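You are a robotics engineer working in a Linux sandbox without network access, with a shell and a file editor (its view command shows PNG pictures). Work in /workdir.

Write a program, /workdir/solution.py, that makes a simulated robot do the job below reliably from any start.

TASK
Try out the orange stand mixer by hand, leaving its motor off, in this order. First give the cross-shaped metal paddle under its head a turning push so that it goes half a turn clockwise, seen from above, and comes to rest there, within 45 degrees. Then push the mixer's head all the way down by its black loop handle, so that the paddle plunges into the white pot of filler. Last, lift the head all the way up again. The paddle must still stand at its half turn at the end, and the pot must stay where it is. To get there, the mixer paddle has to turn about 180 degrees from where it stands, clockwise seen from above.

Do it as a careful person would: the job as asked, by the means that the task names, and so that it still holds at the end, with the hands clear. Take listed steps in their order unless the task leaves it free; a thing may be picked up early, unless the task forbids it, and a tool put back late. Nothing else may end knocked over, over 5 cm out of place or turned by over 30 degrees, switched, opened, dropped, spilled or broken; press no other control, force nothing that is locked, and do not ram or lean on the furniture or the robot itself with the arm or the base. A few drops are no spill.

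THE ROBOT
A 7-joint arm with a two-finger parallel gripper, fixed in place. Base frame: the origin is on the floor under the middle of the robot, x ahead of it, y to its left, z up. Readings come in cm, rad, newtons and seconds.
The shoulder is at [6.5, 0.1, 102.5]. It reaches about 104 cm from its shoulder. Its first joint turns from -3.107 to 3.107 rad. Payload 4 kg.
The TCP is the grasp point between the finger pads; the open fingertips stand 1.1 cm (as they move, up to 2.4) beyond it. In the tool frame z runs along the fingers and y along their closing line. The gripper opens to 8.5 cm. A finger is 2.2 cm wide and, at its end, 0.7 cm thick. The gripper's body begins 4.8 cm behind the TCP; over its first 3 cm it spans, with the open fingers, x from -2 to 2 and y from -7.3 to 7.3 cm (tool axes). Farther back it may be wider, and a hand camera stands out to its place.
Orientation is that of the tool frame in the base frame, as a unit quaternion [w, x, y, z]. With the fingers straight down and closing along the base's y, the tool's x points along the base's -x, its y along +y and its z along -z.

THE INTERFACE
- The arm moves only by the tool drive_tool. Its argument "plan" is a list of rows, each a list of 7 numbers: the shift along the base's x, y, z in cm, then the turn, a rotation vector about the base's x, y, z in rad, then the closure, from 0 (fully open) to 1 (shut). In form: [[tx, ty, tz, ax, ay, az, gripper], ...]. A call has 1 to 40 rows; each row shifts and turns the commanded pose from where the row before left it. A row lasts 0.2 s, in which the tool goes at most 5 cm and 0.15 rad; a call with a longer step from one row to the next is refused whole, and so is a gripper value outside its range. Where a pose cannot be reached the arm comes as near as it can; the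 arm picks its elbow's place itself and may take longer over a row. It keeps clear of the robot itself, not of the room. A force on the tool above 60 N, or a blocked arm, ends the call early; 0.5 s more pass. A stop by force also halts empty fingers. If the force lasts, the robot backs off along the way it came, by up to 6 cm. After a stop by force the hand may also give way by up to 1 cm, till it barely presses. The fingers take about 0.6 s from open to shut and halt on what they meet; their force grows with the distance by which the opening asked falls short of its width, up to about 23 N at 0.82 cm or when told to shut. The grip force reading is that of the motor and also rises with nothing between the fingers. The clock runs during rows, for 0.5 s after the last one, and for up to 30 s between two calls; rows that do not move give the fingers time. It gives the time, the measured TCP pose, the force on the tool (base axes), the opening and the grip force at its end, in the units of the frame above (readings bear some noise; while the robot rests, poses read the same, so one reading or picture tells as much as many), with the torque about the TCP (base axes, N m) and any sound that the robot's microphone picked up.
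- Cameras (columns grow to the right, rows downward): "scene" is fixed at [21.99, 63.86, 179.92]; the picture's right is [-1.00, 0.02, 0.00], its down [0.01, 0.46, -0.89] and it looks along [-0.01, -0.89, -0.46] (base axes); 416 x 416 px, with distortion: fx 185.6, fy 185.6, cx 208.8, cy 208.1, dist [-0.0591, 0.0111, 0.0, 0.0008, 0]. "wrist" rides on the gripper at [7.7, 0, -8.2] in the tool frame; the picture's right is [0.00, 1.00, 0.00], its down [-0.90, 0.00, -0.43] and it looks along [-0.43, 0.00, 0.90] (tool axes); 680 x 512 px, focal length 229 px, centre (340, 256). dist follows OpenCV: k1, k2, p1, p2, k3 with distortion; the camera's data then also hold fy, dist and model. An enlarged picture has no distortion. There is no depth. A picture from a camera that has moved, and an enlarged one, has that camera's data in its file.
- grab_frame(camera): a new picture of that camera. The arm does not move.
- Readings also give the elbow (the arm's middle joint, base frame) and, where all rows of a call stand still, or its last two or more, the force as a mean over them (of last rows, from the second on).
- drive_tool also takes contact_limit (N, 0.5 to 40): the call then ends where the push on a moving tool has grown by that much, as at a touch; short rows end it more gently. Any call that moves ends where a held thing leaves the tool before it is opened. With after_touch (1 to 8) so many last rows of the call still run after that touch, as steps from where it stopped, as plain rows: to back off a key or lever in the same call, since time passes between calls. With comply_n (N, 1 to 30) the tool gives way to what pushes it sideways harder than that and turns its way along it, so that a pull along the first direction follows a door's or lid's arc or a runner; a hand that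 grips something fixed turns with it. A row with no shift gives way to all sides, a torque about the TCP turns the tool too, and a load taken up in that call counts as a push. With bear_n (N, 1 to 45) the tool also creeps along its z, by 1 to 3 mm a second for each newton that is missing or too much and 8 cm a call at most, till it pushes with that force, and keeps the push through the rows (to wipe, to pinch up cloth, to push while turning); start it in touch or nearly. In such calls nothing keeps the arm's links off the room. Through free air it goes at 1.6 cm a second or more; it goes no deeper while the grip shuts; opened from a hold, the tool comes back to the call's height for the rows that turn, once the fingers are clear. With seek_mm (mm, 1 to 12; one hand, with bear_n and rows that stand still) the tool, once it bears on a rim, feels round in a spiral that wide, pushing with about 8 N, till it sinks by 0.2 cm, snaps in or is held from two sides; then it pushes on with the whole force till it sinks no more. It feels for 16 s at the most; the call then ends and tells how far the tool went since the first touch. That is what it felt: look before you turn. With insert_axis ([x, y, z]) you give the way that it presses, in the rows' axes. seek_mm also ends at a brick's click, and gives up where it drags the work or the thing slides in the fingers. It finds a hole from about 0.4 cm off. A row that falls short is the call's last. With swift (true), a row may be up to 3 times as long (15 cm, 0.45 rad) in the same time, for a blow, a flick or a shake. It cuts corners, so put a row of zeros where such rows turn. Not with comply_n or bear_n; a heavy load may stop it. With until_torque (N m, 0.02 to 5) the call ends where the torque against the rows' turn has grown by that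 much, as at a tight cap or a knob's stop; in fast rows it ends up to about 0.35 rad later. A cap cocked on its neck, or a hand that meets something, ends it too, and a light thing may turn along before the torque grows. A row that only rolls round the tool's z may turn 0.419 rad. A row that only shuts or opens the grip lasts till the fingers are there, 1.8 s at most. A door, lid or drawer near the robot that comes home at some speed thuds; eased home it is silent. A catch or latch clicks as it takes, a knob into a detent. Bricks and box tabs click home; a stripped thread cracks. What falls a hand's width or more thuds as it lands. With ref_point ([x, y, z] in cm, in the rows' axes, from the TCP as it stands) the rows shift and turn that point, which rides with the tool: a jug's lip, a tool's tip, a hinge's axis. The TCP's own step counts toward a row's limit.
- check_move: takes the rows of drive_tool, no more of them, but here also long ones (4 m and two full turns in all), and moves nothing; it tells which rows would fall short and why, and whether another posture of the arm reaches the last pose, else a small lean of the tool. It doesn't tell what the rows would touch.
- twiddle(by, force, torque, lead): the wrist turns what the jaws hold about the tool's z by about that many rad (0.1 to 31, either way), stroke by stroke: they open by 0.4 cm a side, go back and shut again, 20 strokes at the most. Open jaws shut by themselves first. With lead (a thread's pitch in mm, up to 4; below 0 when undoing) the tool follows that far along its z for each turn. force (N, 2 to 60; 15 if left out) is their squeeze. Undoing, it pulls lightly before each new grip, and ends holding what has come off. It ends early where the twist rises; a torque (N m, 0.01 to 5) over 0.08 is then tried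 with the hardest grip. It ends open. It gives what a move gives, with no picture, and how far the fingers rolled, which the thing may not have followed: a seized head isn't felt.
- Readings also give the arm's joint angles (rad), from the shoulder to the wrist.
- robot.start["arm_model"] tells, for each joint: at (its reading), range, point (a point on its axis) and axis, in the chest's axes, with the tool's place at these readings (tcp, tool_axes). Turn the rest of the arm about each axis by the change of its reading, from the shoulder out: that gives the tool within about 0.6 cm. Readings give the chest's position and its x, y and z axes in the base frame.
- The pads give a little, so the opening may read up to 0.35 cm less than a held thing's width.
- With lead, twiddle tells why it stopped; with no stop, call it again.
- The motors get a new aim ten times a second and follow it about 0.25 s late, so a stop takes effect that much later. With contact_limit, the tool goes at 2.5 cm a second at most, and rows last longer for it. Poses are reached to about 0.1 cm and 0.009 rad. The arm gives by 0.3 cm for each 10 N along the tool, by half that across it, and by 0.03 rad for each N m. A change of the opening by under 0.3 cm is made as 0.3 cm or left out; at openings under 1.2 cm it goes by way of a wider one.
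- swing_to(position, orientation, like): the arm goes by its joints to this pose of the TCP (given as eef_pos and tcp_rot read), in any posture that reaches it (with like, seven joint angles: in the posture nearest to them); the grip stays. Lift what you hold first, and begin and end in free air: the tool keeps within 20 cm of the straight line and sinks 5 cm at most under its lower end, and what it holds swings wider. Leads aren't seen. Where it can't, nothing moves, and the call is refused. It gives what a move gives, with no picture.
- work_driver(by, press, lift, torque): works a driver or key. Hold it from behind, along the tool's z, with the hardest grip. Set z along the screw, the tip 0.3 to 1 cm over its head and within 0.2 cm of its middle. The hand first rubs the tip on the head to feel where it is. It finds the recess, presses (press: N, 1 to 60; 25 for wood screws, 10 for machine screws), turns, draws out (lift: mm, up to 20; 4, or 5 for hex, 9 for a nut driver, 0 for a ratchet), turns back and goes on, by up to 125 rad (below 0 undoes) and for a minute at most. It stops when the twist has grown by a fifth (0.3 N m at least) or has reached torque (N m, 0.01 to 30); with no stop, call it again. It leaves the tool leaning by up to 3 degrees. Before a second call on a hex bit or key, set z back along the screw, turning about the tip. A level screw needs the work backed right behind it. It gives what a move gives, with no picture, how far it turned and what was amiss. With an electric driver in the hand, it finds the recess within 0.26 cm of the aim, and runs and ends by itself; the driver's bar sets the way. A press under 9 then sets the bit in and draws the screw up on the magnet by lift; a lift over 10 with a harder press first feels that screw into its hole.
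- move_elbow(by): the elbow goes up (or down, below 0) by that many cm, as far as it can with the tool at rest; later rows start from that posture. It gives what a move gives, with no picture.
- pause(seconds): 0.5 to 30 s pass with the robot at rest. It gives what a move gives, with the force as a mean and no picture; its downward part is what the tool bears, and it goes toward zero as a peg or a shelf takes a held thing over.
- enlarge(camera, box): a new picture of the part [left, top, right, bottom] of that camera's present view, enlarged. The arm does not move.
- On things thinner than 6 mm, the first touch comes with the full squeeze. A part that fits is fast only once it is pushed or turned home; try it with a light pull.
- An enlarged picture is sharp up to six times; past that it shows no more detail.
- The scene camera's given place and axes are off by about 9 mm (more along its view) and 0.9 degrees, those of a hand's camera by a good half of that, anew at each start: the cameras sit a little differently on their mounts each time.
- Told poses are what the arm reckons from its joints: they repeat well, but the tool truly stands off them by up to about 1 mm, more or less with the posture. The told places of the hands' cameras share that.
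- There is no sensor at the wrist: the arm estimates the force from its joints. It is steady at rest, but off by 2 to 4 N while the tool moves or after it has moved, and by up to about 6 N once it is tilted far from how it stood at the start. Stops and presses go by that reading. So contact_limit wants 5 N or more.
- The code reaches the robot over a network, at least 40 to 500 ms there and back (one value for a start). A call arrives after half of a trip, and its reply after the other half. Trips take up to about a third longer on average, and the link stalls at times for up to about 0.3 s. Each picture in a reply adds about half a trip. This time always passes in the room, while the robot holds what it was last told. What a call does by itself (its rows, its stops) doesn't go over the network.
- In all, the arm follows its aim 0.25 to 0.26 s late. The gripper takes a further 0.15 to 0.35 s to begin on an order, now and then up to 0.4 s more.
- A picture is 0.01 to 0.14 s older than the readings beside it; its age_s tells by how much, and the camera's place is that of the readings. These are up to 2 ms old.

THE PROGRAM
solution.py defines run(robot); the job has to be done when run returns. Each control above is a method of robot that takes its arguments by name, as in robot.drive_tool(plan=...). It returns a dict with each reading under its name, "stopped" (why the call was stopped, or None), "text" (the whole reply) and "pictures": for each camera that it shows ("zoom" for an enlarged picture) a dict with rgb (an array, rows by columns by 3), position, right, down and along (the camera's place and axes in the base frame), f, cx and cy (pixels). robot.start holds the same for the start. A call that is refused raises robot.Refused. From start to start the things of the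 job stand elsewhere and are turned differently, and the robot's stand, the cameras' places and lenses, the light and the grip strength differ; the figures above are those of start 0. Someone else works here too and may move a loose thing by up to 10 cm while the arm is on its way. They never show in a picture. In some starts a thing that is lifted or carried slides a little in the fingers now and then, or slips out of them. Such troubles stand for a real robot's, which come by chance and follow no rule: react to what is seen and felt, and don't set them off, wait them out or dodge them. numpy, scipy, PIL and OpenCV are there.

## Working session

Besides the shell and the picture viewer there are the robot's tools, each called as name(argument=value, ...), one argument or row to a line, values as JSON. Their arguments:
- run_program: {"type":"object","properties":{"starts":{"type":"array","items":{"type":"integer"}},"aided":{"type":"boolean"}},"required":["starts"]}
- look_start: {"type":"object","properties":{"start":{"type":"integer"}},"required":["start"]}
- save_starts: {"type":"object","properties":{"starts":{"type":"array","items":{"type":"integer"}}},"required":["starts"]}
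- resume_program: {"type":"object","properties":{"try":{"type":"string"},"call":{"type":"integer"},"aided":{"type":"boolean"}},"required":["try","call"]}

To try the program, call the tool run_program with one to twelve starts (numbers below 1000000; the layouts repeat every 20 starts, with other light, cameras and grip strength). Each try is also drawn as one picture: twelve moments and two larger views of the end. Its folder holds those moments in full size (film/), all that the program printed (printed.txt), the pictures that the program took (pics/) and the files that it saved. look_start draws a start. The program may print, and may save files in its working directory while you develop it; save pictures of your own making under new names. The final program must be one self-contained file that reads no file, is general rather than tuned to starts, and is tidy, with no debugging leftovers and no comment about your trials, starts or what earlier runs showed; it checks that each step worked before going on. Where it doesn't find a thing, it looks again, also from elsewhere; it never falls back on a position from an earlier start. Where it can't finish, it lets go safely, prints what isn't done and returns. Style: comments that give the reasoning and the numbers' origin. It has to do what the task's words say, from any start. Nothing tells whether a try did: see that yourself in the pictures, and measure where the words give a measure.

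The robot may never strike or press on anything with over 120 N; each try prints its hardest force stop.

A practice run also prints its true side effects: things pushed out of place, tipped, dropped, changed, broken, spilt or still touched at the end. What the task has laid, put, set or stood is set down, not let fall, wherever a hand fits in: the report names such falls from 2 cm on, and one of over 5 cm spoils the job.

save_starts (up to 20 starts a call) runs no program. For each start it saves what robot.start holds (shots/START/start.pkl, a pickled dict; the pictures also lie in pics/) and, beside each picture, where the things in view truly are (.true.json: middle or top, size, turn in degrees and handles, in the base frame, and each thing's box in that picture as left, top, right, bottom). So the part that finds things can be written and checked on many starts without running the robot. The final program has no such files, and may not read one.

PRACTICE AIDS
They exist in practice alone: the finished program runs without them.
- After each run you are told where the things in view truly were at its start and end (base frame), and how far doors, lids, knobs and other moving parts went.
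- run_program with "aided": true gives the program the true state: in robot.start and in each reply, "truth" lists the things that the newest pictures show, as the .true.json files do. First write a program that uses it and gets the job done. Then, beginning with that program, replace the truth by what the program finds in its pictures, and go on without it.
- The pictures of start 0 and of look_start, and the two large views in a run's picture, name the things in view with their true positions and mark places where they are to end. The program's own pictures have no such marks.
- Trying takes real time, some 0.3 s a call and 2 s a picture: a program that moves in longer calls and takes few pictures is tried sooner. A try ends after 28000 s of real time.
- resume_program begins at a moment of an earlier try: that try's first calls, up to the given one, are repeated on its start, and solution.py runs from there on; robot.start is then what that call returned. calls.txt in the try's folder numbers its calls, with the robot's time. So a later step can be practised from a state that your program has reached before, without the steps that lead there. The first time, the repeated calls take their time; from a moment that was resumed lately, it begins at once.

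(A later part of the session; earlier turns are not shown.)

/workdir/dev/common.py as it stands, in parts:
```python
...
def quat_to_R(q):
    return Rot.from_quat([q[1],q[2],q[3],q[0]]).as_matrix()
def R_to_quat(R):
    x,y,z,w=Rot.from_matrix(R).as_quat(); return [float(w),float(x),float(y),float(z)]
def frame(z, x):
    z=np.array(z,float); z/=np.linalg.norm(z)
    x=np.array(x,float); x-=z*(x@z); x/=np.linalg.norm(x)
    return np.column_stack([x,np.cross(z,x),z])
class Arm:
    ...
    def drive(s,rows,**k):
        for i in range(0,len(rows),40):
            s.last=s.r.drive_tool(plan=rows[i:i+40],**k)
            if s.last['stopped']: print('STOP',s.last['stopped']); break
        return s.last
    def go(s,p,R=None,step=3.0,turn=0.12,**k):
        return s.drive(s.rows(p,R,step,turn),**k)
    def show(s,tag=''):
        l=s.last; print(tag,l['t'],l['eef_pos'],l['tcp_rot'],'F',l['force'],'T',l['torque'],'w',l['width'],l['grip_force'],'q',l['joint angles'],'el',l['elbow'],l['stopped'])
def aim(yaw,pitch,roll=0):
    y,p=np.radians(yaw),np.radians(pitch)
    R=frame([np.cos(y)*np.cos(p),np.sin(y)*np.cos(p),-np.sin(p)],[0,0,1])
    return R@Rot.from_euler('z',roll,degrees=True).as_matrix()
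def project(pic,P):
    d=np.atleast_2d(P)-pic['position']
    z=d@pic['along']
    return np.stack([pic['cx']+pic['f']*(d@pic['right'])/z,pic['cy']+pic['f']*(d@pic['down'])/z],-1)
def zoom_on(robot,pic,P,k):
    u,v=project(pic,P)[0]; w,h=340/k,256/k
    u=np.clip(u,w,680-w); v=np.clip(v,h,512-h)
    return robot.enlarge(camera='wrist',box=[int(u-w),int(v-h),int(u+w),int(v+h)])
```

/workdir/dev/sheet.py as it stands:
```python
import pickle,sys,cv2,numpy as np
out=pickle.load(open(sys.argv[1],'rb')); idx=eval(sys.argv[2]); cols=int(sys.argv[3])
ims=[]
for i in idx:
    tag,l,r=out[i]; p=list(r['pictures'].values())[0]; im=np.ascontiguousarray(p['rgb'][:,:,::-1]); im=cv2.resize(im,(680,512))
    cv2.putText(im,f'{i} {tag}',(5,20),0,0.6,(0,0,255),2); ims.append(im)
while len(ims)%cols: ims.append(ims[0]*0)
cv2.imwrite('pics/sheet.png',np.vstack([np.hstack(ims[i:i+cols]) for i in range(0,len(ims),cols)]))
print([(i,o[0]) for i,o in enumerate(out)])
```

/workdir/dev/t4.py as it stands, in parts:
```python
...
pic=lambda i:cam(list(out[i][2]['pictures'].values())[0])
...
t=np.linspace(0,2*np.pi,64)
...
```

View /workdir/pics/sheet.png

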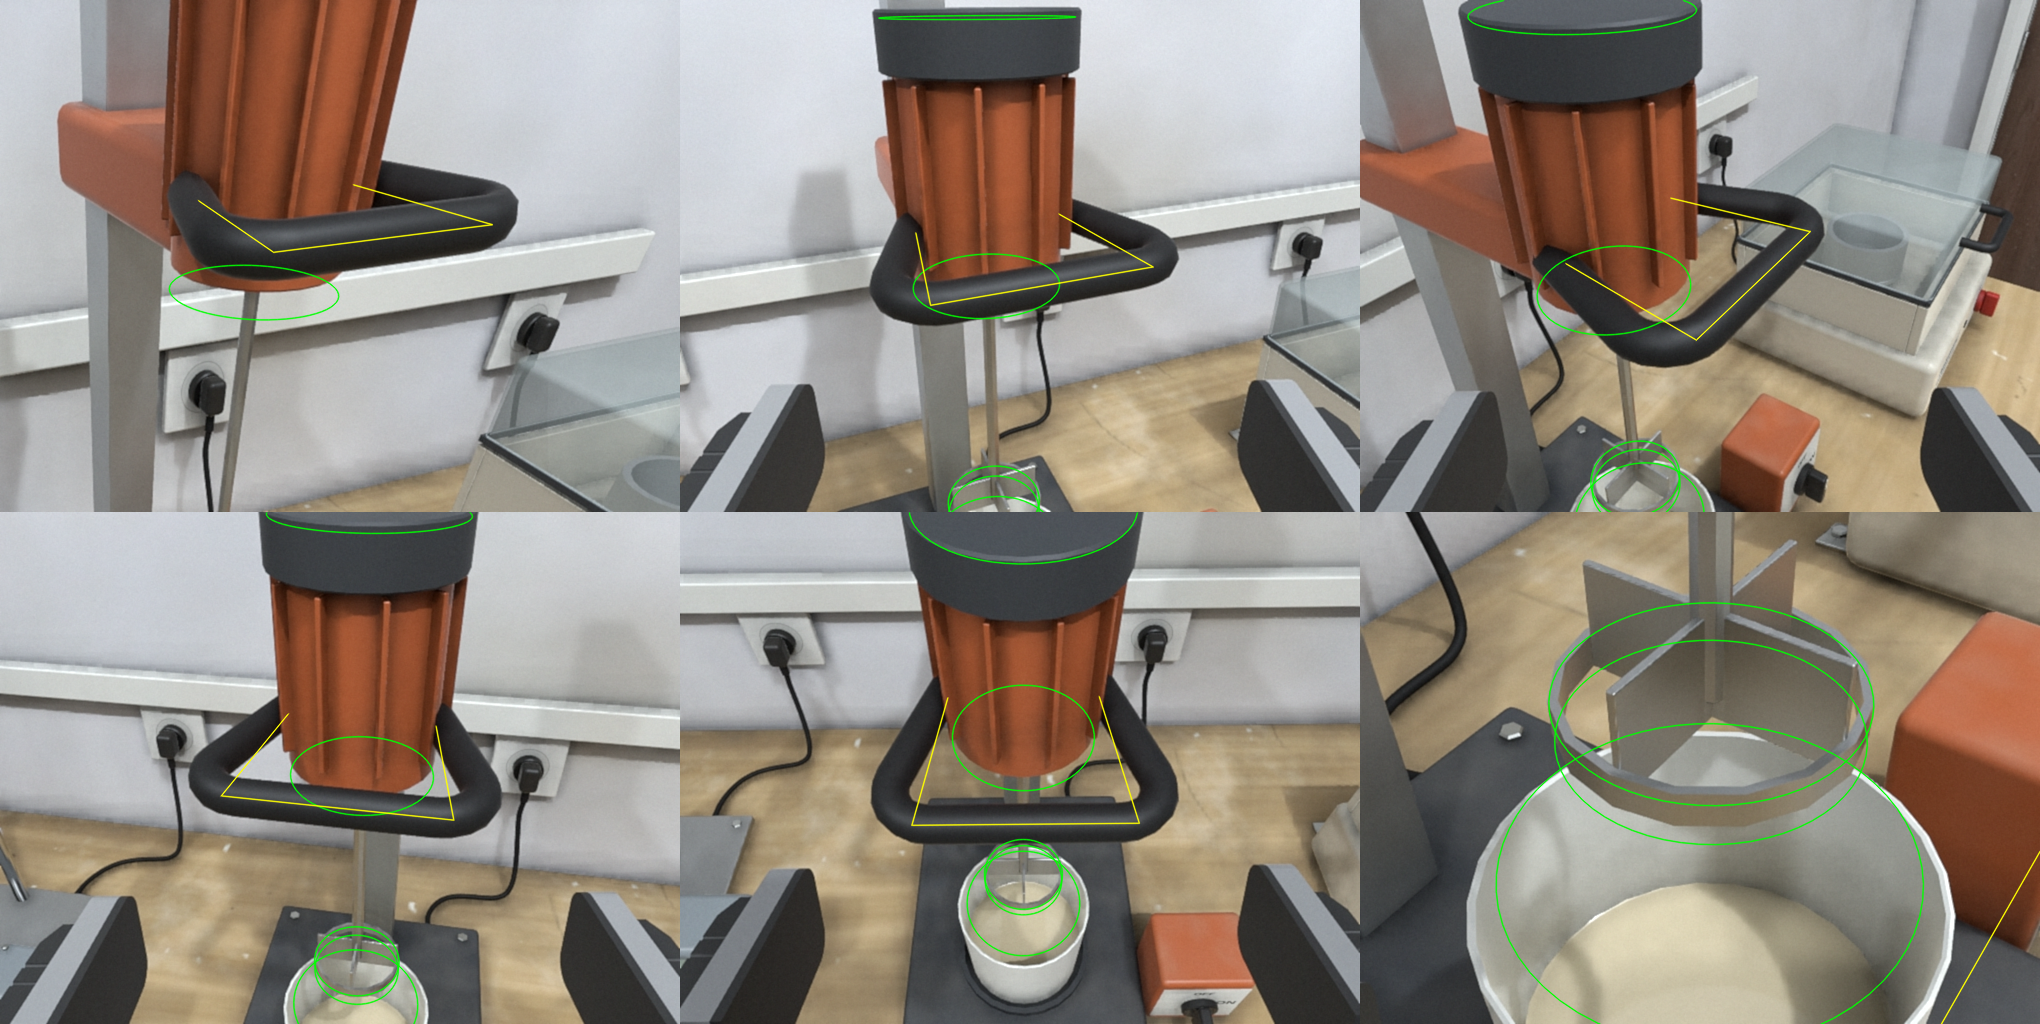

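```bash
cd /workdir; cat > dev/e3.py <<'EOF'
def run(robot):
    a=Arm(robot)
    out=[]
    sc=robot.start['pictures']['scene']
    a.last=robot.swing_to(position=[40,0,125],orientation=R_to_quat(aim(0,40)),like=[0,-0.4,0,1.9,0,0.8,0])
    a.go([50,15,150],aim(0,0)); a.show()
    def shot(tag):
        a.show(tag)
        u,v=project(sc,a.p-5*a.R[:,2])[0]
        out.append((tag,a.last,robot.enlarge(camera='scene',box=[int(u-40),int(v-40),int(u+40),int(v+40)])))
    P=np.array([48,22,150.])
    v=sc['position']-P; v/=np.linalg.norm(v)
    z=np.array([1,0,0.]); z-=v*(z@v); z/=np.linalg.norm(z)
    R=frame(z,v); a.go(P,R); shot('top open')
    a.grip=1.0; a.drive([[0,0,0,0,0,0,1.0]]); shot('top shut')
    a.grip=0.0; a.drive([[0,0,0,0,0,0,0.0]])
    a.go(P,R@Rot.from_euler('z',90,degrees=True).as_matrix()); shot('side')
    a.go(P,R@Rot.from_euler('z',45,degrees=True).as_matrix()); shot('obl')
    pickle.dump(out,open('out.pkl','wb'))
EOF
cat dev/common.py dev/e3.py > solution.py
```

```text
(no output)
```

run_program(
  starts=[5],
  aided=true,
)

```text
start 5: the program ran to its end; ended at 30 s after 11 calls; force stops 0; side effects: none; picture: runs/005_start5/film.png
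truly, at the start (base frame, cm): mixer paddle middle [76.0, -30.0, 111.1], turned to 0.0 degrees (shut 0.0, open 360.0); mixer head middle [79.5, -30.0, 129.4], slid to 0.0 (shut 0.0, open 15.0); blue sleeved connector middle [60.0, 8.5, 88.9], turned -90.0 degrees; filled pine block middle [60.0, -4.0, 89.0], turned -90.0 degrees; red sleeved connector middle [60.0, 21.0, 88.9], turned -90.0 degrees; hot air switch middle [70.8, -0.5, 92.0], turned to 0.0 degrees (shut 0.0, open 90.0)
truly, at the end (base frame, cm): mixer paddle middle [76.0, -30.0, 111.1], turned to 0.0 degrees (shut 0.0, open 360.0); mixer head middle [79.5, -30.0, 129.4], slid to 0.0 (shut 0.0, open 15.0)
truly, parts that move: mixer paddle turns from 0 (shut) to 360 (open) degrees: 0 at the start, 0 to 0 on the way, 0 at the end; mixer head slides from 0 (shut) to 150 (open) mm: 0 at the start, 0 to 0 on the way, 0 at the end; hot air switch turns from 0 (shut) to 90 (open) degrees: 0 at the start, 0 to 0 on the way, 0 at the end
 11.6 [50.01, 14.99, 149.98] [0.003, 0.708, 0.0, 0.706] F [-1.5, -0.9, 0.4] T [0.07, 0.22, 0.12] w 8.53 0.1 q [-0.353, -0.384, -0.642, 1.587, 0.627, 0.435, -0.812] el [-9.3, 4.91, 141.41] None
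top open 18.9 [47.99, 21.97, 149.96] [0.135, 0.345, 0.339, 0.865] F [-3.0, -1.4, 1.3] T [0.11, 0.49, -0.04] w 8.53 0.1 q [1.962, -0.648, 0.915, 2.117, 2.976, 0.869, -1.396] el [16.32, -22.8, 136.3] None
top shut 21.7 [48.0, 21.96, 149.98] [0.134, 0.346, 0.338, 0.865] F [-2.9, -1.4, 1.3] T [0.1, 0.49, -0.05] w 0.0 20.3 q [1.962, -0.648, 0.915, 2.117, 2.974, 0.869, -1.396] el [16.32, -22.8, 136.3] None
side 27.4 [47.99, 22.01, 149.92] [-0.518, 0.484, -0.005, 0.706] F [-2.7, 0.3, -0.3] T [0.04, 0.28, -0.15] w 8.48 0.0 q [2.482, -1.059, 0.721, 2.114, 2.704, 1.117, -2.117] el [35.29, -21.81, 123.4] None
obl 29.9 [48.07, 21.91, 149.96] [-0.204, 0.45, 0.18, 0.851] F [-2.4, 0.5, 2.1] T [0.13, 0.48, -0.19] w 8.48 0.1 q [2.229, -0.859, 0.846, 2.114, 2.798, 0.972, -1.726] el [25.89, -24.49, 130.3] None
```

```bash
cd /workdir; cat > dev/t5.py <<'EOF'
exec(open('dev/common.py').read())
out=pickle.load(open('runs/005_start5/out.pkl','rb'))
ims=[]
for tag,l,r in out:
    p=r['pictures']['zoom']; im=np.ascontiguousarray(p['rgb'][:,:,::-1]); k=760/im.shape[0]; im=cv2.resize(im,None,fx=k,fy=k,interpolation=cv2.INTER_CUBIC)
    im=(255*(im/255.)**0.6).astype(np.uint8)
    R=quat_to_R(l['tcp_rot']); P=np.array(l['eef_pos'])
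    for a in range(-8,13,2):
        for z in range(-14,5,2):
            q=[a,0,z] if tag in('side','obl') else [0,a,z]
            u,v=project(p,P+R@q)[0]*k; cv2.circle(im,(int(u),int(v)),2,(0,0,255) if a and z else (0,255,0),-1)
    ims.append(im)
cv2.imwrite('pics/sheet.png',np.vstack([np.hstack(ims[:2]),np.hstack(ims[2:])]))
EOF
python3 dev/t5.py
```

```text
(no output)
```

View /workdir/pics/sheet.png

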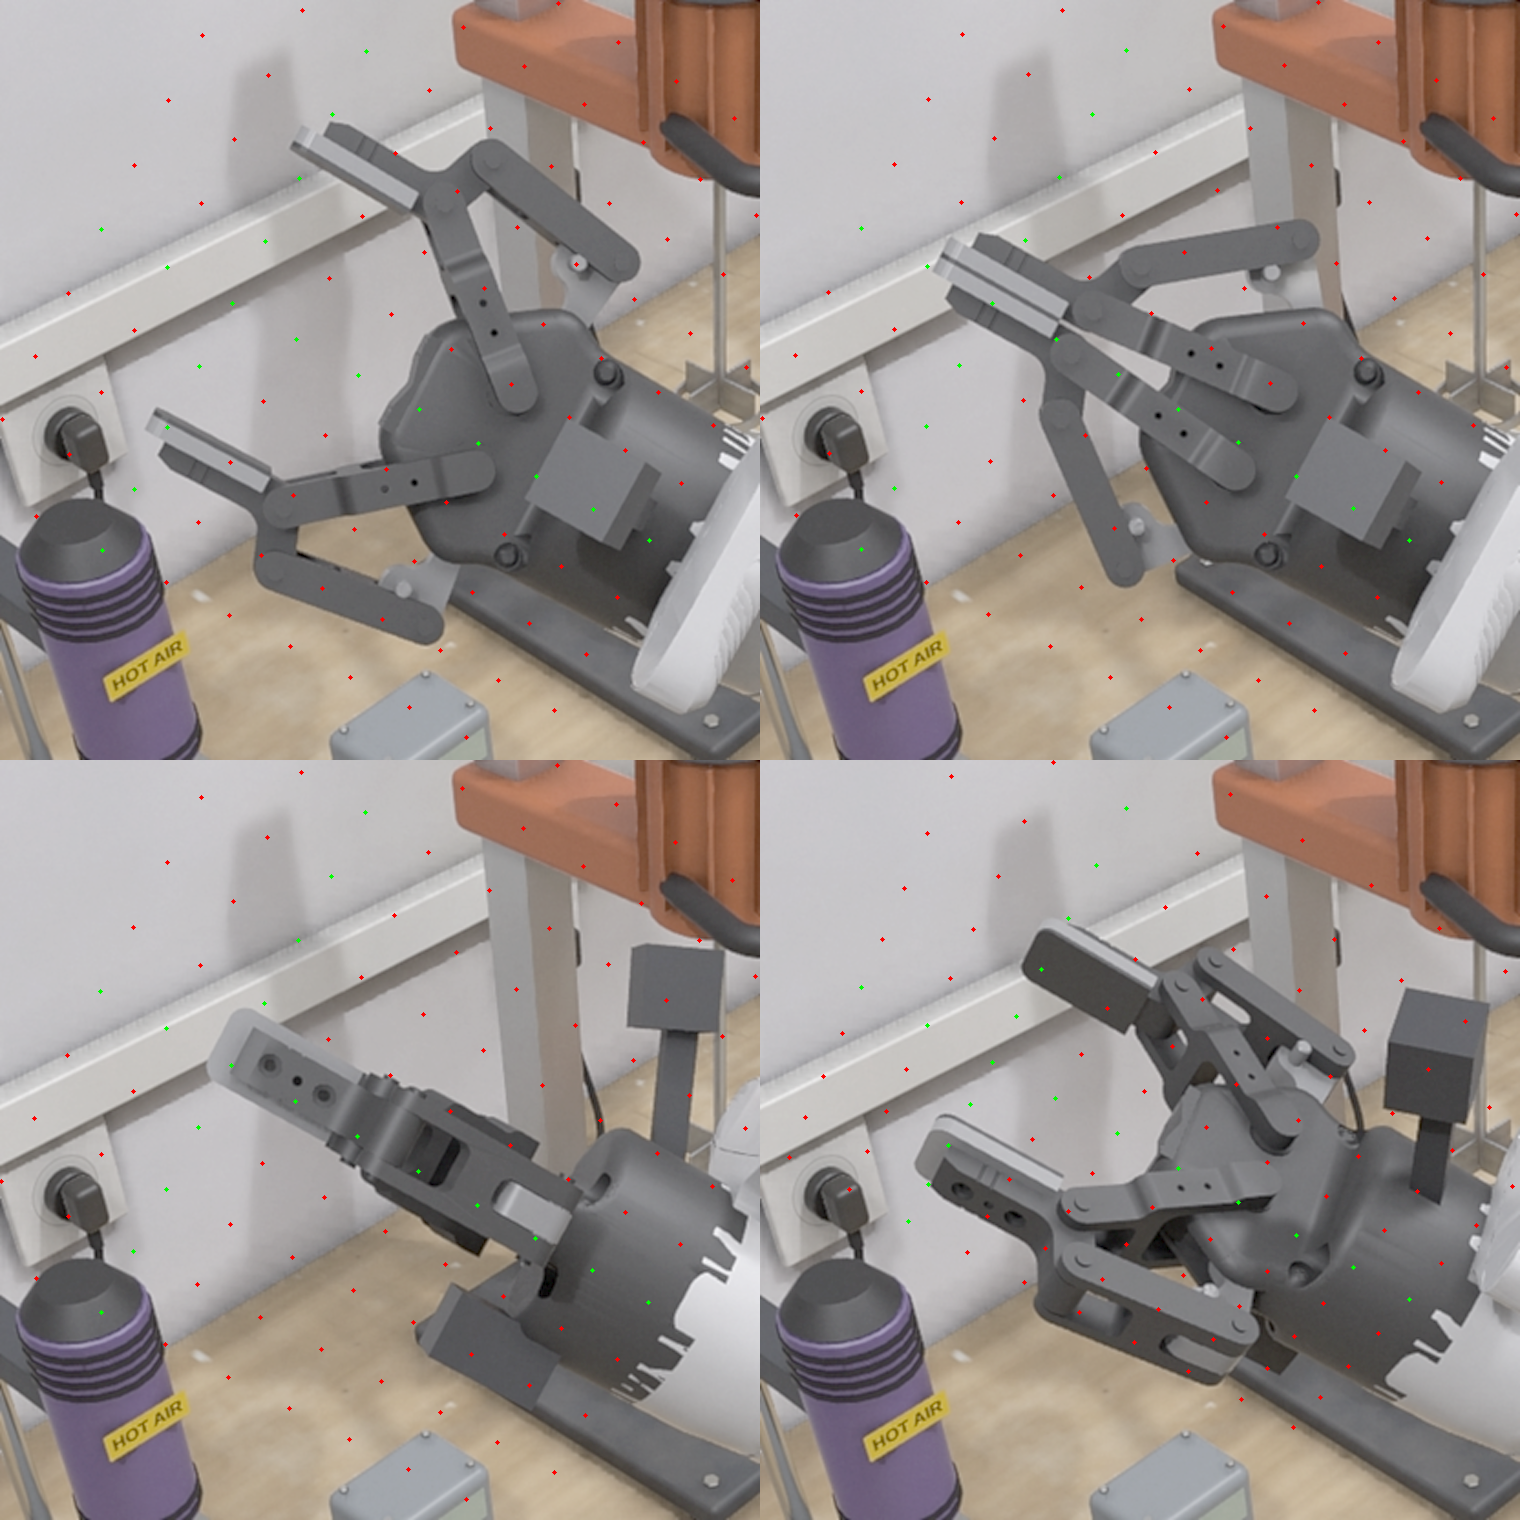

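```bash
cd /workdir; cat > dev/e4.py <<'EOF'
def run(robot):
    a=Arm(robot)
    tr={t['name']:t for t in robot.start['truth']}
    c=np.array(tr['mixer paddle']['centre']); top=np.array([c[0],c[1],108.9]); bar=np.array([c[0]-9,c[1],128.])
    out=[]
    def shot(tag,P=top,k=3):
        a.show(tag)
        r=robot.grab_frame(camera='wrist'); out.append((tag,a.last,r))
        print('   ',[(t['name'],t.get('now',t['centre'])) for t in r['truth'] if 'mix' in t['name']])
        if P is not None: out.append((tag+'z',a.last,zoom_on(robot,r['pictures']['wrist'],P,k)))
    a.last=robot.swing_to(position=[40,-10,122],orientation=R_to_quat(aim(-15,35)),like=[-0.3,-0.3,0,2.0,0,0.6,0])
    NOSE=np.array([0,-4.6,1.1])
    def pose(al,yaw):
        R=aim(yaw,30); n=top+[2.1*np.cos(np.radians(al)),2.1*np.sin(np.radians(al)),-0.25]
        return n-R@NOSE,R
    def path(poses):
        rows=[]; p,R=a.p,a.R
        for q,S in poses:
            rows.append([*map(float,q-p),*map(float,Rot.from_matrix(S@R.T).as_rotvec()),a.grip]); p,R=q,S
        return rows
    p,R=pose(240,5)
    a.go(p-14*R[:,2],R); a.go(p-5*R[:,2],R); shot('pre')
    a.go(p,R,step=0.5,contact_limit=8); shot('in')
    al=np.linspace(240,4,41); yw=np.linspace(5,-75,41)
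    for s in range(4):
        a.drive(path([pose(al[i],yw[i]) for i in range(s*10+1,s*10+11)]),contact_limit=10); shot(f's{s} {al[s*10+10]}')
    out.append(('scene',a.last,robot.grab_frame(camera='scene')))
    a.go(a.p-7*a.R[:,2],step=1); shot('out')
    a.go(a.p-8*a.R[:,2]); 
    R=aim(-35,25); a.go(top-20*R[:,2],R); a.show('mid')
    R=aim(0,0,90); a.go(bar-[10,0,0],R); shot('prebar',None)
    a.go(bar,R,step=1,contact_limit=8); shot('bar',None)
    a.grip=1.0; a.drive([[0,0,0,0,0,0,1.0]]); shot('shut',None)
    for i in range(4):
        a.drive([[0,0,-0.7,0,0,0,1.0]]*5); shot('down',None)
    a.drive([[0,0,-0.2,0,0,0,1.0]]*15,contact_limit=12); shot('bottom',None)
    out.append(('scene',a.last,robot.grab_frame(camera='scene')))
    for i in range(4):
        a.drive([[0,0,0.7,0,0,0,1.0]]*5); shot('up',None)
    a.drive([[0,0,0.2,0,0,0,1.0]]*20,contact_limit=12); shot('top',None)
    a.grip=0.0; a.drive([[0,0,0,0,0,0,0.0]]); a.go(a.p-10*a.R[:,2]); shot('end',None)
    pickle.dump(out,open('out.pkl','wb'))
EOF
cat dev/common.py dev/e4.py > solution.py
```

```text
(no output)
```

run_program(
  starts=[0],
  aided=true,
)

```text
start 0: the program ran to its end; ended at 71 s after 56 calls; force stops 0; side effects: none; picture: runs/006_start0/film.png
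truly, at the start (base frame, cm): mixer paddle middle [71.0, -35.0, 111.1], turned to 0.0 degrees (shut 0.0, open 360.0); mixer head middle [74.5, -35.0, 129.4], slid to 0.0 (shut 0.0, open 15.0); blue sleeved connector middle [55.0, 3.5, 88.9], turned -90.0 degrees; filled pine block middle [55.0, -9.0, 89.0], turned -90.0 degrees; red sleeved connector middle [55.0, 16.0, 88.9], turned -90.0 degrees; hot air switch middle [65.8, -5.5, 92.0], turned to 0.0 degrees (shut 0.0, open 90.0)
truly, at the end (base frame, cm): mixer paddle middle [71.0, -35.0, 111.1], turned to 185.2 degrees (shut 0.0, open 360.0); mixer head middle [74.5, -35.0, 129.4], slid to 0.0 (shut 0.0, open 15.0); mixing pot middle [71.0, -35.0, 95.5], turned 0.0 degrees; dust mask middle [50.0, -47.4, 91.2], turned -90.0 degrees; mixer switch middle [63.3, -51.3, 93.2], turned to 0.0 degrees (shut 0.0, open 90.0)
truly, parts that move: mixer paddle turns from 0 (shut) to 360 (open) degrees: 0 at the start, 0 to 185.2 on the way, 185.2 at the end; mixer head slides from 0 (shut) to 150 (open) mm: 0 at the start, 0 to 150 on the way, 0 at the end; hot air switch turns from 0 (shut) to 90 (open) degrees: 0 at the start, 0 to 0 on the way, 0 at the end; mixer switch turns from 0 (shut) to 90 (open) degrees: 0 at the start, 0 to 0 on the way, 0 at the end; shaker cover turns from 0 (shut) to 95 (open) degrees: -0 at the start, -0 to -0 on the way, -0 at the end; fourth finishing bench drawer slides from 0 (shut) to 400 (open) mm: 0 at the start, 0 to 0 on the way, 0 at the end; shaker cradle slides from -15 (shut) to 15 (open) mm: 0 at the start, 0 to 0 on the way, 0 at the end
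was asked; the commanded pose now lies on the row's line, as far along as the tool got
    [('mixer paddle', 185.2), ('mixer head', 15.0), ('mixing pot', [71.0, -35.0, 95.5]), ('mixer switch', 0.0), ('filler mixer cord', [98.0, -47.5, 91.8]), ('filler mixer plug', [103.0, -51.0, 105.0])]
up 59.0 [62.07, -34.95, 116.38] [-0.499, 0.501, -0.501, 0.499] F [-3.0, -0.4, -0.9] T [0.19, 0.2, 0.29] w 1.75 22.7 q [1.646, -0.63, 2.402, 1.864, -1.913, 0.827, 1.075] el [9.48, -24.29, 136.69] None
    [('mixer paddle', 185.2), ('mixer head', 11.68), ('mixing pot', [71.0, -35.0, 95.5]), ('mixer switch', 0.0), ('filler mixer plug', [103.0, -51.0, 105.0])]
up 60.9 [62.06, -34.93, 119.9] [-0.499, 0.501, -0.501, 0.499] F [-4.2, -0.9, -2.1] T [0.07, -0.14, 0.28] w 1.75 23.2 q [1.623, -0.569, 2.374, 1.822, -1.861, 0.798, 0.949] el [8.79, -22.2, 138.2] None
    [('mixer paddle', 185.2), ('mixer head', 8.17), ('mixing pot', [71.0, -35.0, 95.5]), ('mixer switch', 0.0)]
up 62.7 [62.06, -34.93, 123.42] [-0.499, 0.501, -0.501, 0.499] F [-4.1, -1.6, -3.7] T [-0.01, -0.11, 0.33] w 1.75 23.4 q [1.604, -0.513, 2.353, 1.77, -1.796, 0.775, 0.812] el [8.3, -20.19, 139.41] None
    [('mixer paddle', 185.2), ('mixer head', 4.64), ('mixing pot', [71.0, -35.0, 95.5]), ('mixer switch', 0.0)]
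up 64.6 [62.09, -34.93, 126.85] [-0.499, 0.502, -0.501, 0.498] F [-3.8, -1.5, -2.1] T [0.12, 0.12, 0.22] w 1.75 23.0 q [1.592, -0.463, 2.342, 1.709, -1.723, 0.763, 0.668] el [8.0, -18.29, 140.3] None
    [('mixer paddle', 185.2), ('mixer head', 1.2), ('mixing pot', [71.0, -35.0, 95.5]), ('mixer switch', 0.0)]
STOP stopped in row 11: the force on the tool changed by as much as was asked; the commanded pose now lies on the row's line, as far along as the tool got
top 67.6 [62.1, -34.93, 128.04] [-0.499, 0.501, -0.5, 0.5] F [-5.1, -1.1, 0.9] T [0.23, 0.17, -0.04] w 1.75 22.9 q [1.578, -0.452, 2.323, 1.689, -1.703, 0.752, 0.63] el [7.7, -17.89, 140.51] stopped in row 11: the force on the tool changed by as much as was asked; the commanded pose now lies on the row's line, as far along as the tool got
    [('mixer paddle', 185.2), ('mixer head', -0.0), ('mixing pot', [71.0, -35.0, 95.5]), ('mixer switch', 0.0)]
end 70.9 [52.01, -34.89, 128.08] [-0.5, 0.499, -0.5, 0.501] F [-2.8, -0.7, 0.7] T [0.07, -0.15, 0.12] w 8.47 0.0 q [1.304, -0.316, 2.342, 1.847, -1.644, 1.025, 0.579] el [4.21, -12.6, 142.6] None
    [('mixer paddle', 185.2), ('mixer head', 0.0), ('mixing pot', [71.0, -35.0, 95.5]), ('mixer switch', 0.0)]
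```

```bash
cd /workdir; cut -c1-215 runs/006_start0/printed.txt | sed "s/, ('mixing pot.*//" | head -32; python3 dev/sheet.py runs/006_start0/out.pkl "[1,3,5,7,9,11,14,15,16,23]" 4 | cut -c1-600
```

```text
pre 12.6 [65.04, -41.84, 111.67] [-0.02, 0.865, 0.037, 0.5] F [-2.3, -0.6, 1.6] T [-0.04, -0.07, -0.03] w 8.5 0.1 q [1.658, -0.838, 2.058, 1.274, -0.126, 0.639, 1.037] el [10.19, -30.71, 131.0] None
    [('mixer paddle', 0.0), ('mixer head', 0.0)
in 15.9 [69.47, -41.61, 109.27] [-0.023, 0.865, 0.041, 0.499] F [-2.1, -1.0, 1.4] T [0.09, -0.05, -0.12] w 8.5 0.1 q [1.782, -0.897, 2.126, 1.196, -0.115, 0.613, 1.037] el [14.31, -31.5, 129.21] None
    [('mixer paddle', 0.0), ('mixer head', 0.0)
s0 181.0 19.0 [66.76, -39.2, 109.2] [0.064, 0.858, -0.116, 0.496] F [-3.9, -0.7, 2.6] T [0.17, -0.23, 0.08] w 8.5 0.0 q [1.833, -0.611, 2.309, 1.599, -0.222, 0.136, 0.747] el [13.7, -22.5, 137.2] None
    [('mixer paddle', 26.1), ('mixer head', 0.0)
s1 122.0 22.9 [66.44, -36.42, 109.3] [0.153, 0.827, -0.258, 0.475] F [-5.0, -0.5, 3.9] T [0.43, -0.23, 0.41] w 8.5 0.6 q [2.512, -0.414, 3.037, 1.703, -1.326, -0.091, 1.332] el [20.7, -8.51, 140.98] None
    [('mixer paddle', 69.5), ('mixer head', 0.0)
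s2 63.0 26.0 [67.61, -35.0, 109.15] [0.228, 0.769, -0.402, 0.442] F [-4.1, 0.9, 3.8] T [0.18, -0.36, 0.27] w 8.5 0.0 q [2.513, -0.536, 2.67, 1.567, -1.599, -0.754, 1.422] el [24.2, -11.08, 138.81] None
    [('mixer paddle', 127.0), ('mixer head', 0.0)
s3 4.0 29.1 [68.4, -35.07, 109.19] [0.306, 0.687, -0.527, 0.395] F [-3.5, 0.1, 3.9] T [0.58, -0.45, 0.38] w 8.5 0.0 q [2.621, -0.754, 2.513, 1.239, -1.611, -1.295, 1.395] el [31.59, -12.7, 133.4] None
    [('mixer paddle', 185.2), ('mixer head', 0.0)
out 31.8 [66.91, -29.19, 112.77] [0.306, 0.687, -0.526, 0.396] F [-5.0, 0.3, 3.8] T [0.4, -0.52, 0.52] w 8.5 0.0 q [2.691, -0.677, 2.482, 1.271, -1.663, -1.398, 1.391] el [30.19, -9.8, 135.52] None
    [('mixer paddle', 185.2), ('mixer head', 0.0)
mid 35.7 [56.16, -24.57, 117.27] [0.16, 0.803, -0.254, 0.515] F [-3.5, 0.3, 3.4] T [0.34, -0.24, 0.1] w 8.5 0.1 q [1.775, 0.03, 2.173, 2.061, -1.408, -0.183, 1.288] el [7.11, 2.11, 144.49] None
prebar 39.1 [51.87, -35.06, 128.11] [-0.499, 0.5, -0.5, 0.5] F [-3.9, -0.9, 1.0] T [-0.02, -0.17, 0.07] w 8.5 0.1 q [1.311, -0.314, 2.36, 1.843, -1.639, 1.033, 0.576] el [4.29, -12.59, 142.63] None
    [('mixer paddle', 185.2), ('mixer head', 0.0)
bar 44.0 [62.05, -34.91, 127.96] [0.502, -0.499, 0.501, -0.498] F [-3.0, -1.2, 1.1] T [0.05, -0.03, 0.23] w 8.5 0.1 q [1.588, -0.45, 2.339, 1.691, -1.707, 0.763, 0.627] el [7.89, -17.8, 140.6] None
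    [('mixer paddle', 185.2), ('mixer head', 0.0)
shut 46.1 [62.05, -34.93, 128.03] [0.501, -0.5, 0.5, -0.5] F [-1.5, -1.5, 2.4] T [-0.08, -0.1, 0.18] w 1.75 22.7 q [1.587, -0.449, 2.337, 1.691, -1.709, 0.761, 0.628] el [7.89, -17.8, 140.6] None
    [('mixer paddle', 185.2), ('mixer head', 0.02)
down 48.0 [62.07, -34.93, 124.92] [-0.5, 0.499, -0.499, 0.502] F [-3.4, -1.6, 8.7] T [-0.04, -0.19, 0.09] w 1.75 23.3 q [1.602, -0.492, 2.353, 1.751, -1.787, 0.777, 0.775] el [8.22, -19.41, 139.81] None
    [('mixer paddle', 185.2), ('mixer head', 3.14)
down 49.8 [62.06, -34.95, 121.45] [-0.501, 0.498, -0.498, 0.503] F [-3.7, -2.6, 9.0] T [0.09, -0.08, 0.48] w 1.75 23.4 q [1.623, -0.546, 2.377, 1.806, -1.855, 0.803, 0.911] el [8.8, -21.29, 138.69] None
    [('mixer paddle', 185.2), ('mixer head', 6.61)
down 51.7 [62.07, -34.96, 117.94] [-0.501, 0.498, -0.498, 0.503] F [-5.1, -1.9, 9.4] T [-0.17, -0.07, 0.12] w 1.75 22.9 q [1.648, -0.606, 2.405, 1.852, -1.909, 0.834, 1.038] el [9.4, -23.4, 137.3] None
    [('mixer paddle', 185.2), ('mixer head', 10.12)
down 53.5 [62.06, -34.94, 114.53] [-0.501, 0.498, -0.498, 0.503] F [-5.7, -1.5, 9.8] T [-0.03, -0.04, 0.09] w 1.75 22.4 q [1.662, -0.674, 2.419, 1.888, -1.953, 0.857, 1.161] el [9.99, -25.69, 135.6] None
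    [('mixer paddle', 185.2), ('mixer head', 13.52)
STOP stopped in row 13: the force on the tool changed by as much as was asked; the commanded pose now lies on the row's line, as far along as the tool got
bottom 56.9 [62.07, -34.94, 113.04] [-0.501, 0.498, -0.498, 0.503] F [-4.1, -2.9, 3.1] T [0.13, -0.04, 0.34] w 1.75 23.1 q [1.67, -0.702, 2.431, 1.901, -1.963, 0.871, 1.204] el [10.31, -26.62, 134.91] stopped in row
    [('mixer paddle', 185.2), ('mixer head', 15.0)
[(0, 'pre'), (1, 'prez'), (2, 'in'), (3, 'inz'), (4, 's0 181.0'), (5, 's0 181.0z'), (6, 's1 122.0'), (7, 's1 122.0z'), (8, 's2 63.0'), (9, 's2 63.0z'), (10, 's3 4.0'), (11, 's3 4.0z'), (12, 'scene'), (13, 'out'), (14, 'outz'), (15, 'prebar'), (16, 'bar'), (17, 'shut'), (18, 'down'), (19, 'down'), (20, 'down'), (21, 'down'), (22, 'bottom'), (23, 'scene'), (24, 'up'), (25, 'up'), (26, 'up'), (27, 'up'), (28, 'top'), (29, 'end')]
```

View /workdir/pics/sheet.png

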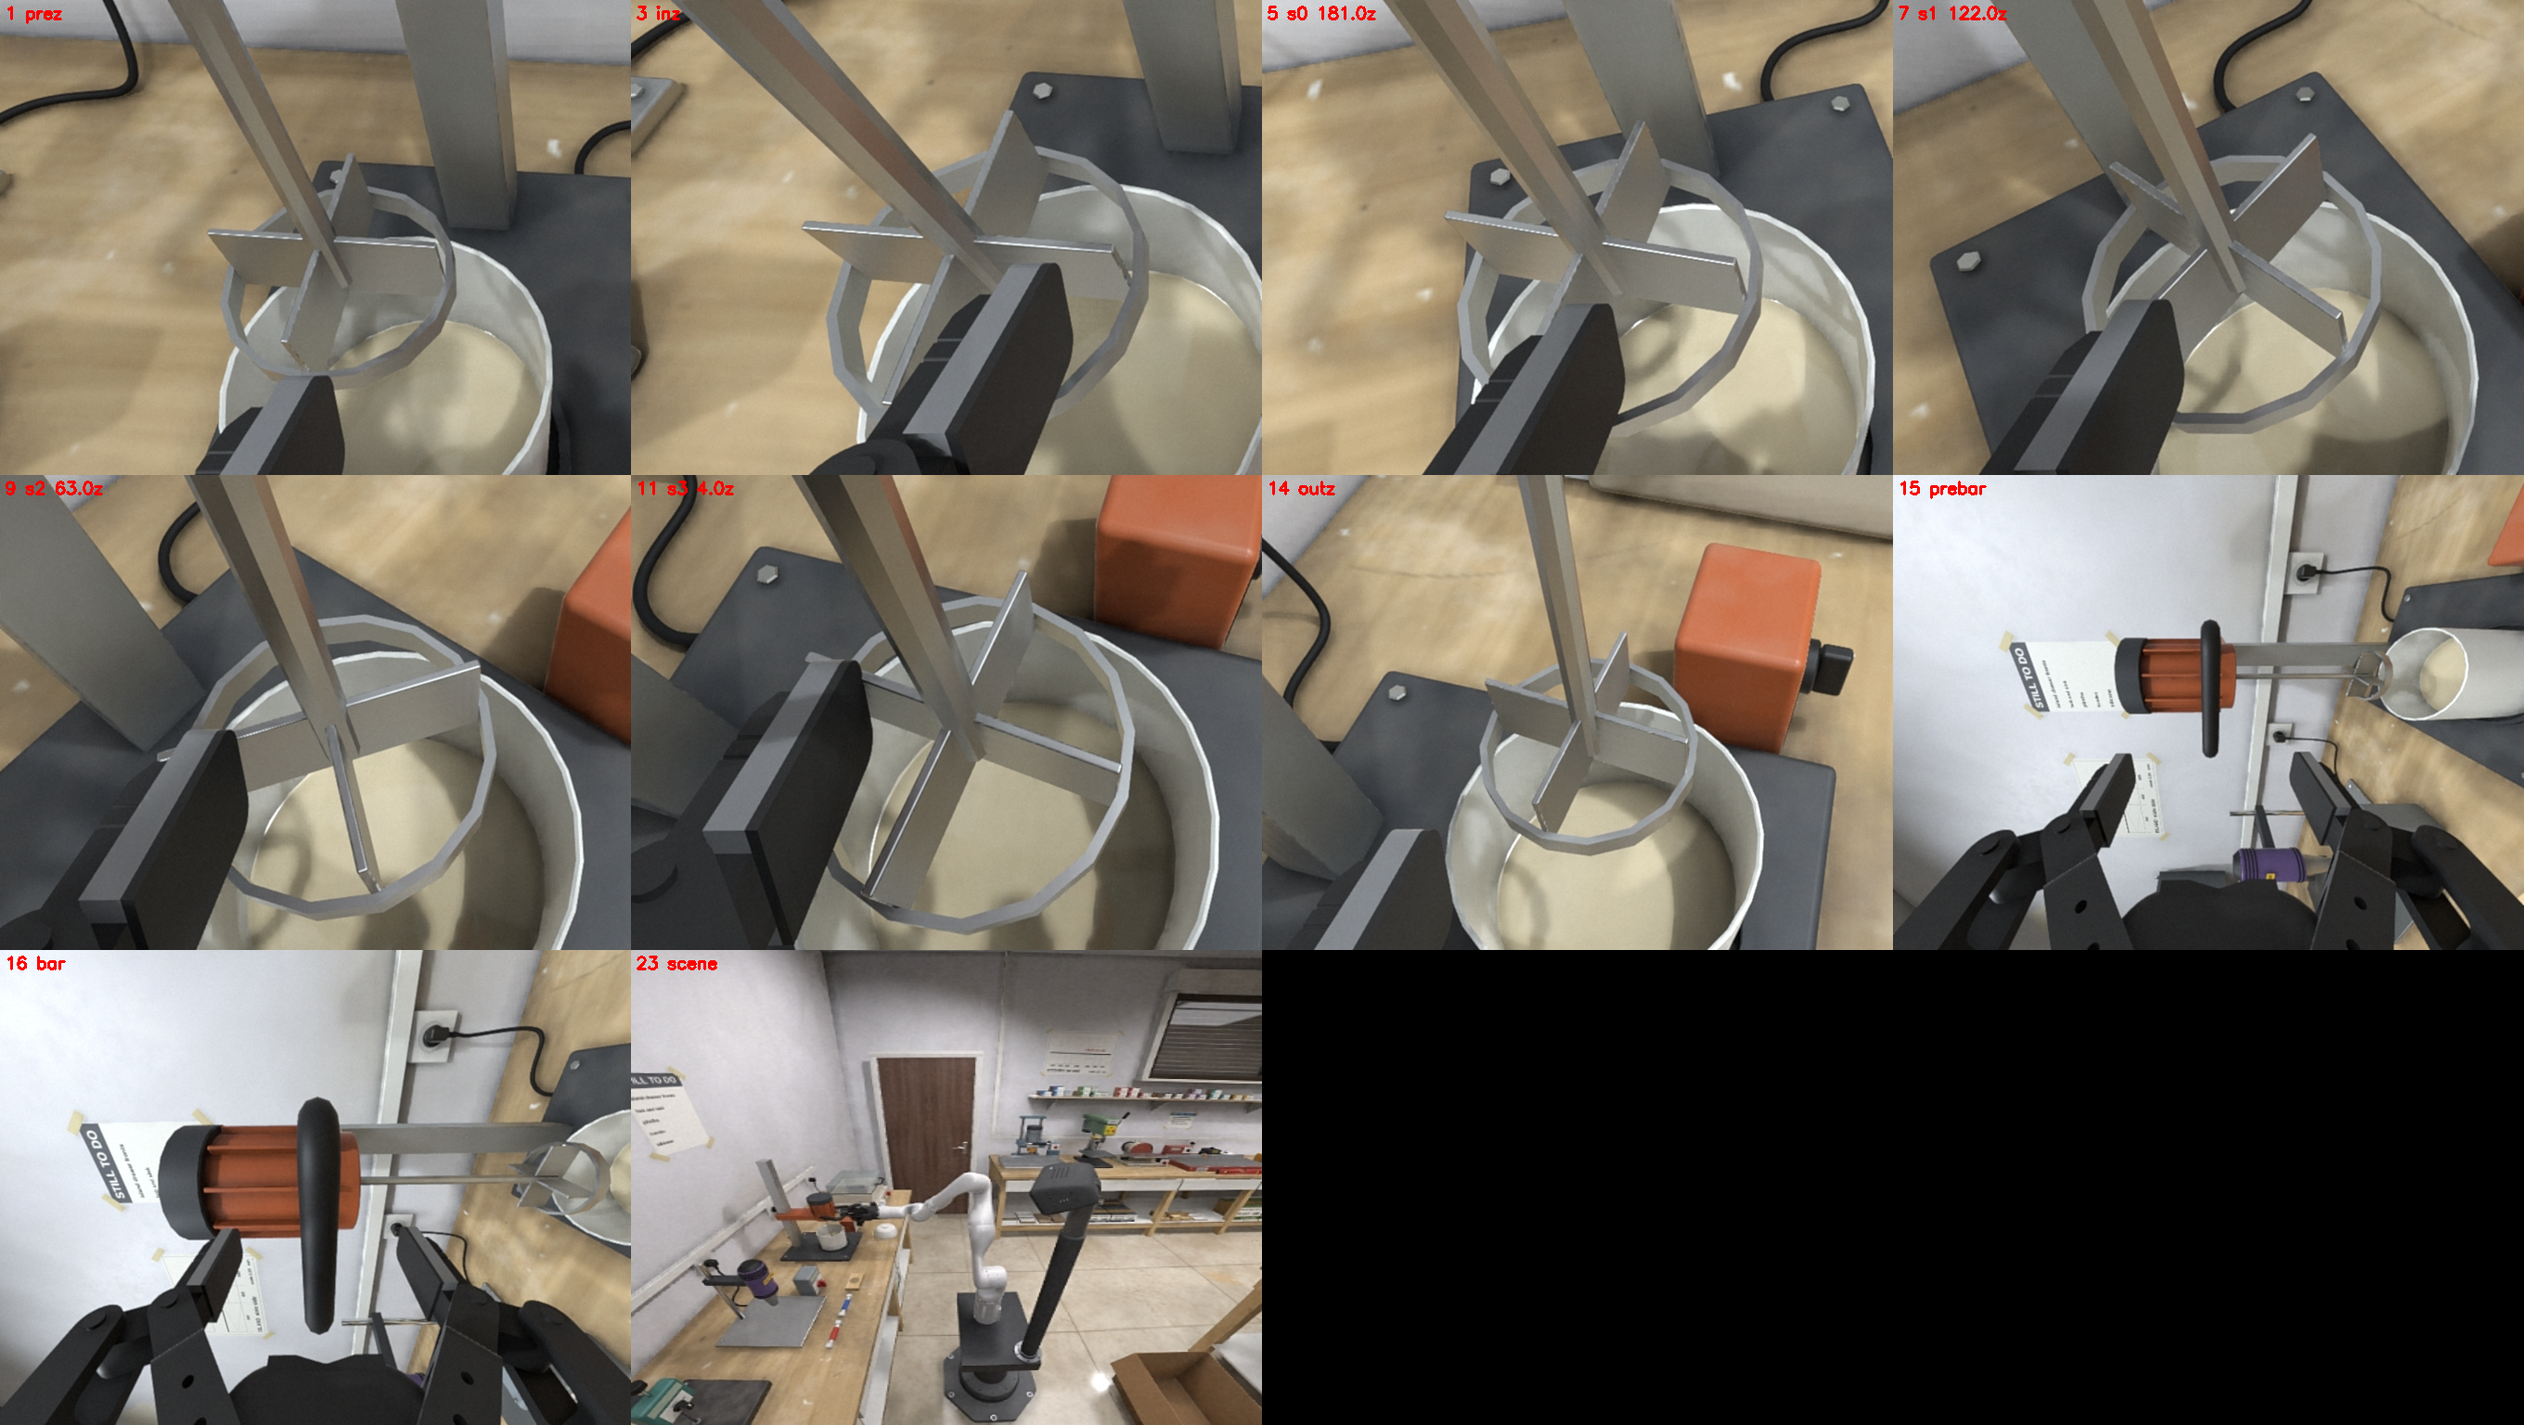

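```bash
cd /workdir; cat > dev/t6.py <<'EOF'
exec(open('dev/t4.py').read().split("def circ")[0])
import json
from scipy.optimize import minimize
# colour statistics
for s in range(20):
    d=pickle.load(open(f'shots/{s}/start.pkl','rb')); im=d['pictures']['scene']['rgb'].astype(float)+8
    b=[t for t in json.load(open(f'shots/{s}/pics/000_scene.true.json'))['things'] if t['name']=='mixer head'][0]['box']
    rg=np.log(im[...,0]/im[...,1]); gb=np.log(im[...,1]/im[...,2]); sl=np.s_[b[1]:b[3],b[0]:b[2]]
    m=rg[sl]>np.percentile(rg[sl],85)
    w=d['pictures']['wrist']['rgb'].astype(float)+8; wrg=np.log(w[...,0]/w[...,1])[240:280,130:560]
    print(s,'orange rg %.2f gb %.2f R %.0f'%(np.median(rg[sl][m]),np.median(gb[sl][m]),np.median(im[sl][...,0][m])),'all rg 20/50/90/98',np.percentile(rg,[20,50,90,98]),'R75',np.percentile(im[...,0],75),'dark',np.percentile(im[sl][...,0],[3,10]),'wood wrist %.2f'%np.median(wrg))
def tri(obs):
    f=lambda P:np.concatenate([project(pic(i),P)[0]-uv for i,uv in obs.items()])
    r=least_squares(f,[75,-35,125.]); return r.x-[71,-35.05,108.9],np.abs(r.fun).max()
print('arm rear top left',tri({16:(197,201),1:(59,105),0:(322,36)}))
print('arm rear bottom left',tri({16:(203,222),1:(62,180)}))
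print('column top front left',tri({16:(181,80),18:(352,86),20:(324,47),14:(283,112)}))
print('heat gun top',tri({18:(118,226),20:(68,243),0:(35,155)}))
EOF
python3 dev/t6.py
```

```text
0 orange rg 0.60 gb 0.39 R 120 all rg 20/50/90/98 [0.02 0.04 0.17 0.28] R75 201.0 dark [49. 73.] wood wrist 0.11
1 orange rg 0.62 gb 0.37 R 121 all rg 20/50/90/98 [0.04 0.07 0.23 0.31] R75 194.0 dark [52. 70.] wood wrist 0.12
2 orange rg 0.65 gb 0.46 R 135 all rg 20/50/90/98 [0.05 0.08 0.26 0.32] R75 215.0 dark [54. 74.] wood wrist 0.10
3 orange rg 0.64 gb 0.51 R 134 all rg 20/50/90/98 [0.06 0.07 0.22 0.32] R75 216.0 dark [60. 82.] wood wrist 0.17
4 orange rg 0.65 gb 0.49 R 126 all rg 20/50/90/98 [0.06 0.08 0.21 0.32] R75 203.0 dark [57.65 78.  ] wood wrist 0.18
5 orange rg 0.59 gb 0.40 R 118 all rg 20/50/90/98 [0.01 0.02 0.17 0.26] R75 185.25 dark [51.  66.5] wood wrist 0.11
6 orange rg 0.62 gb 0.50 R 118 all rg 20/50/90/98 [0.01 0.03 0.15 0.19] R75 187.0 dark [39. 54.] wood wrist 0.20
7 orange rg 0.58 gb 0.45 R 137 all rg 20/50/90/98 [0.   0.01 0.13 0.23] R75 216.0 dark [59. 81.] wood wrist 0.11
8 orange rg 0.62 gb 0.46 R 121 all rg 20/50/90/98 [0.04 0.07 0.21 0.31] R75 194.0 dark [51. 70.] wood wrist 0.16
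9 orange rg 0.61 gb 0.48 R 103 all rg 20/50/90/98 [0.02 0.03 0.18 0.27] R75 169.0 dark [40.61 55.  ] wood wrist 0.18
10 orange rg 0.67 gb 0.54 R 135 all rg 20/50/90/98 [0.09 0.11 0.24 0.37] R75 198.0 dark [47.93 64.  ] wood wrist 0.23
11 orange rg 0.70 gb 0.57 R 139 all rg 20/50/90/98 [0.11 0.13 0.26 0.37] R75 215.0 dark [61. 83.] wood wrist 0.17
12 orange rg 0.59 gb 0.43 R 122 all rg 20/50/90/98 [0.01 0.04 0.17 0.27] R75 192.0 dark [60. 81.] wood wrist 0.07
13 orange rg 0.52 gb 0.33 R 115 all rg 20/50/90/98 [-0.06 -0.05  0.08  0.18] R75 197.0 dark [44. 63.] wood wrist 0.00
14 orange rg 0.63 gb 0.51 R 109 all rg 20/50/90/98 [0.04 0.07 0.17 0.28] R75 174.0 dark [43. 58.] wood wrist 0.15
15 orange rg 0.62 gb 0.46 R 106 all rg 20/50/90/98 [0.03 0.06 0.22 0.29] R75 163.0 dark [38. 53.] wood wrist 0.23
16 orange rg 0.64 gb 0.51 R 112 all rg 20/50/90/98 [0.03 0.05 0.18 0.27] R75 170.0 dark [38.89 53.  ] wood wrist 0.10
17 orange rg 0.69 gb 0.59 R 134 all rg 20/50/90/98 [0.12 0.14 0.26 0.39] R75 215.0 dark [49. 66.] wood wrist 0.17
18 orange rg 0.59 gb 0.40 R 124 all rg 20/50/90/98 [0.01 0.04 0.17 0.27] R75 200.0 dark [48. 67.] wood wrist 0.08
19 orange rg 0.67 gb 0.52 R 124 all rg 20/50/90/98 [0.08 0.1  0.21 0.33] R75 191.0 dark [53. 72.] wood wrist 0.20
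arm rear top left (array([18.19,  3.51, 20.1 ]), np.float64(1.4497069655282928))
arm rear bottom left (array([18.33,  3.52, 16.68]), np.float64(0.2562011532819781))
column top front left (array([14.52,  1.86, 34.89]), np.float64(1.561635820207698))
heat gun top (array([ 3.48, 45.06, 13.01]), np.float64(2.152365631547127))
```

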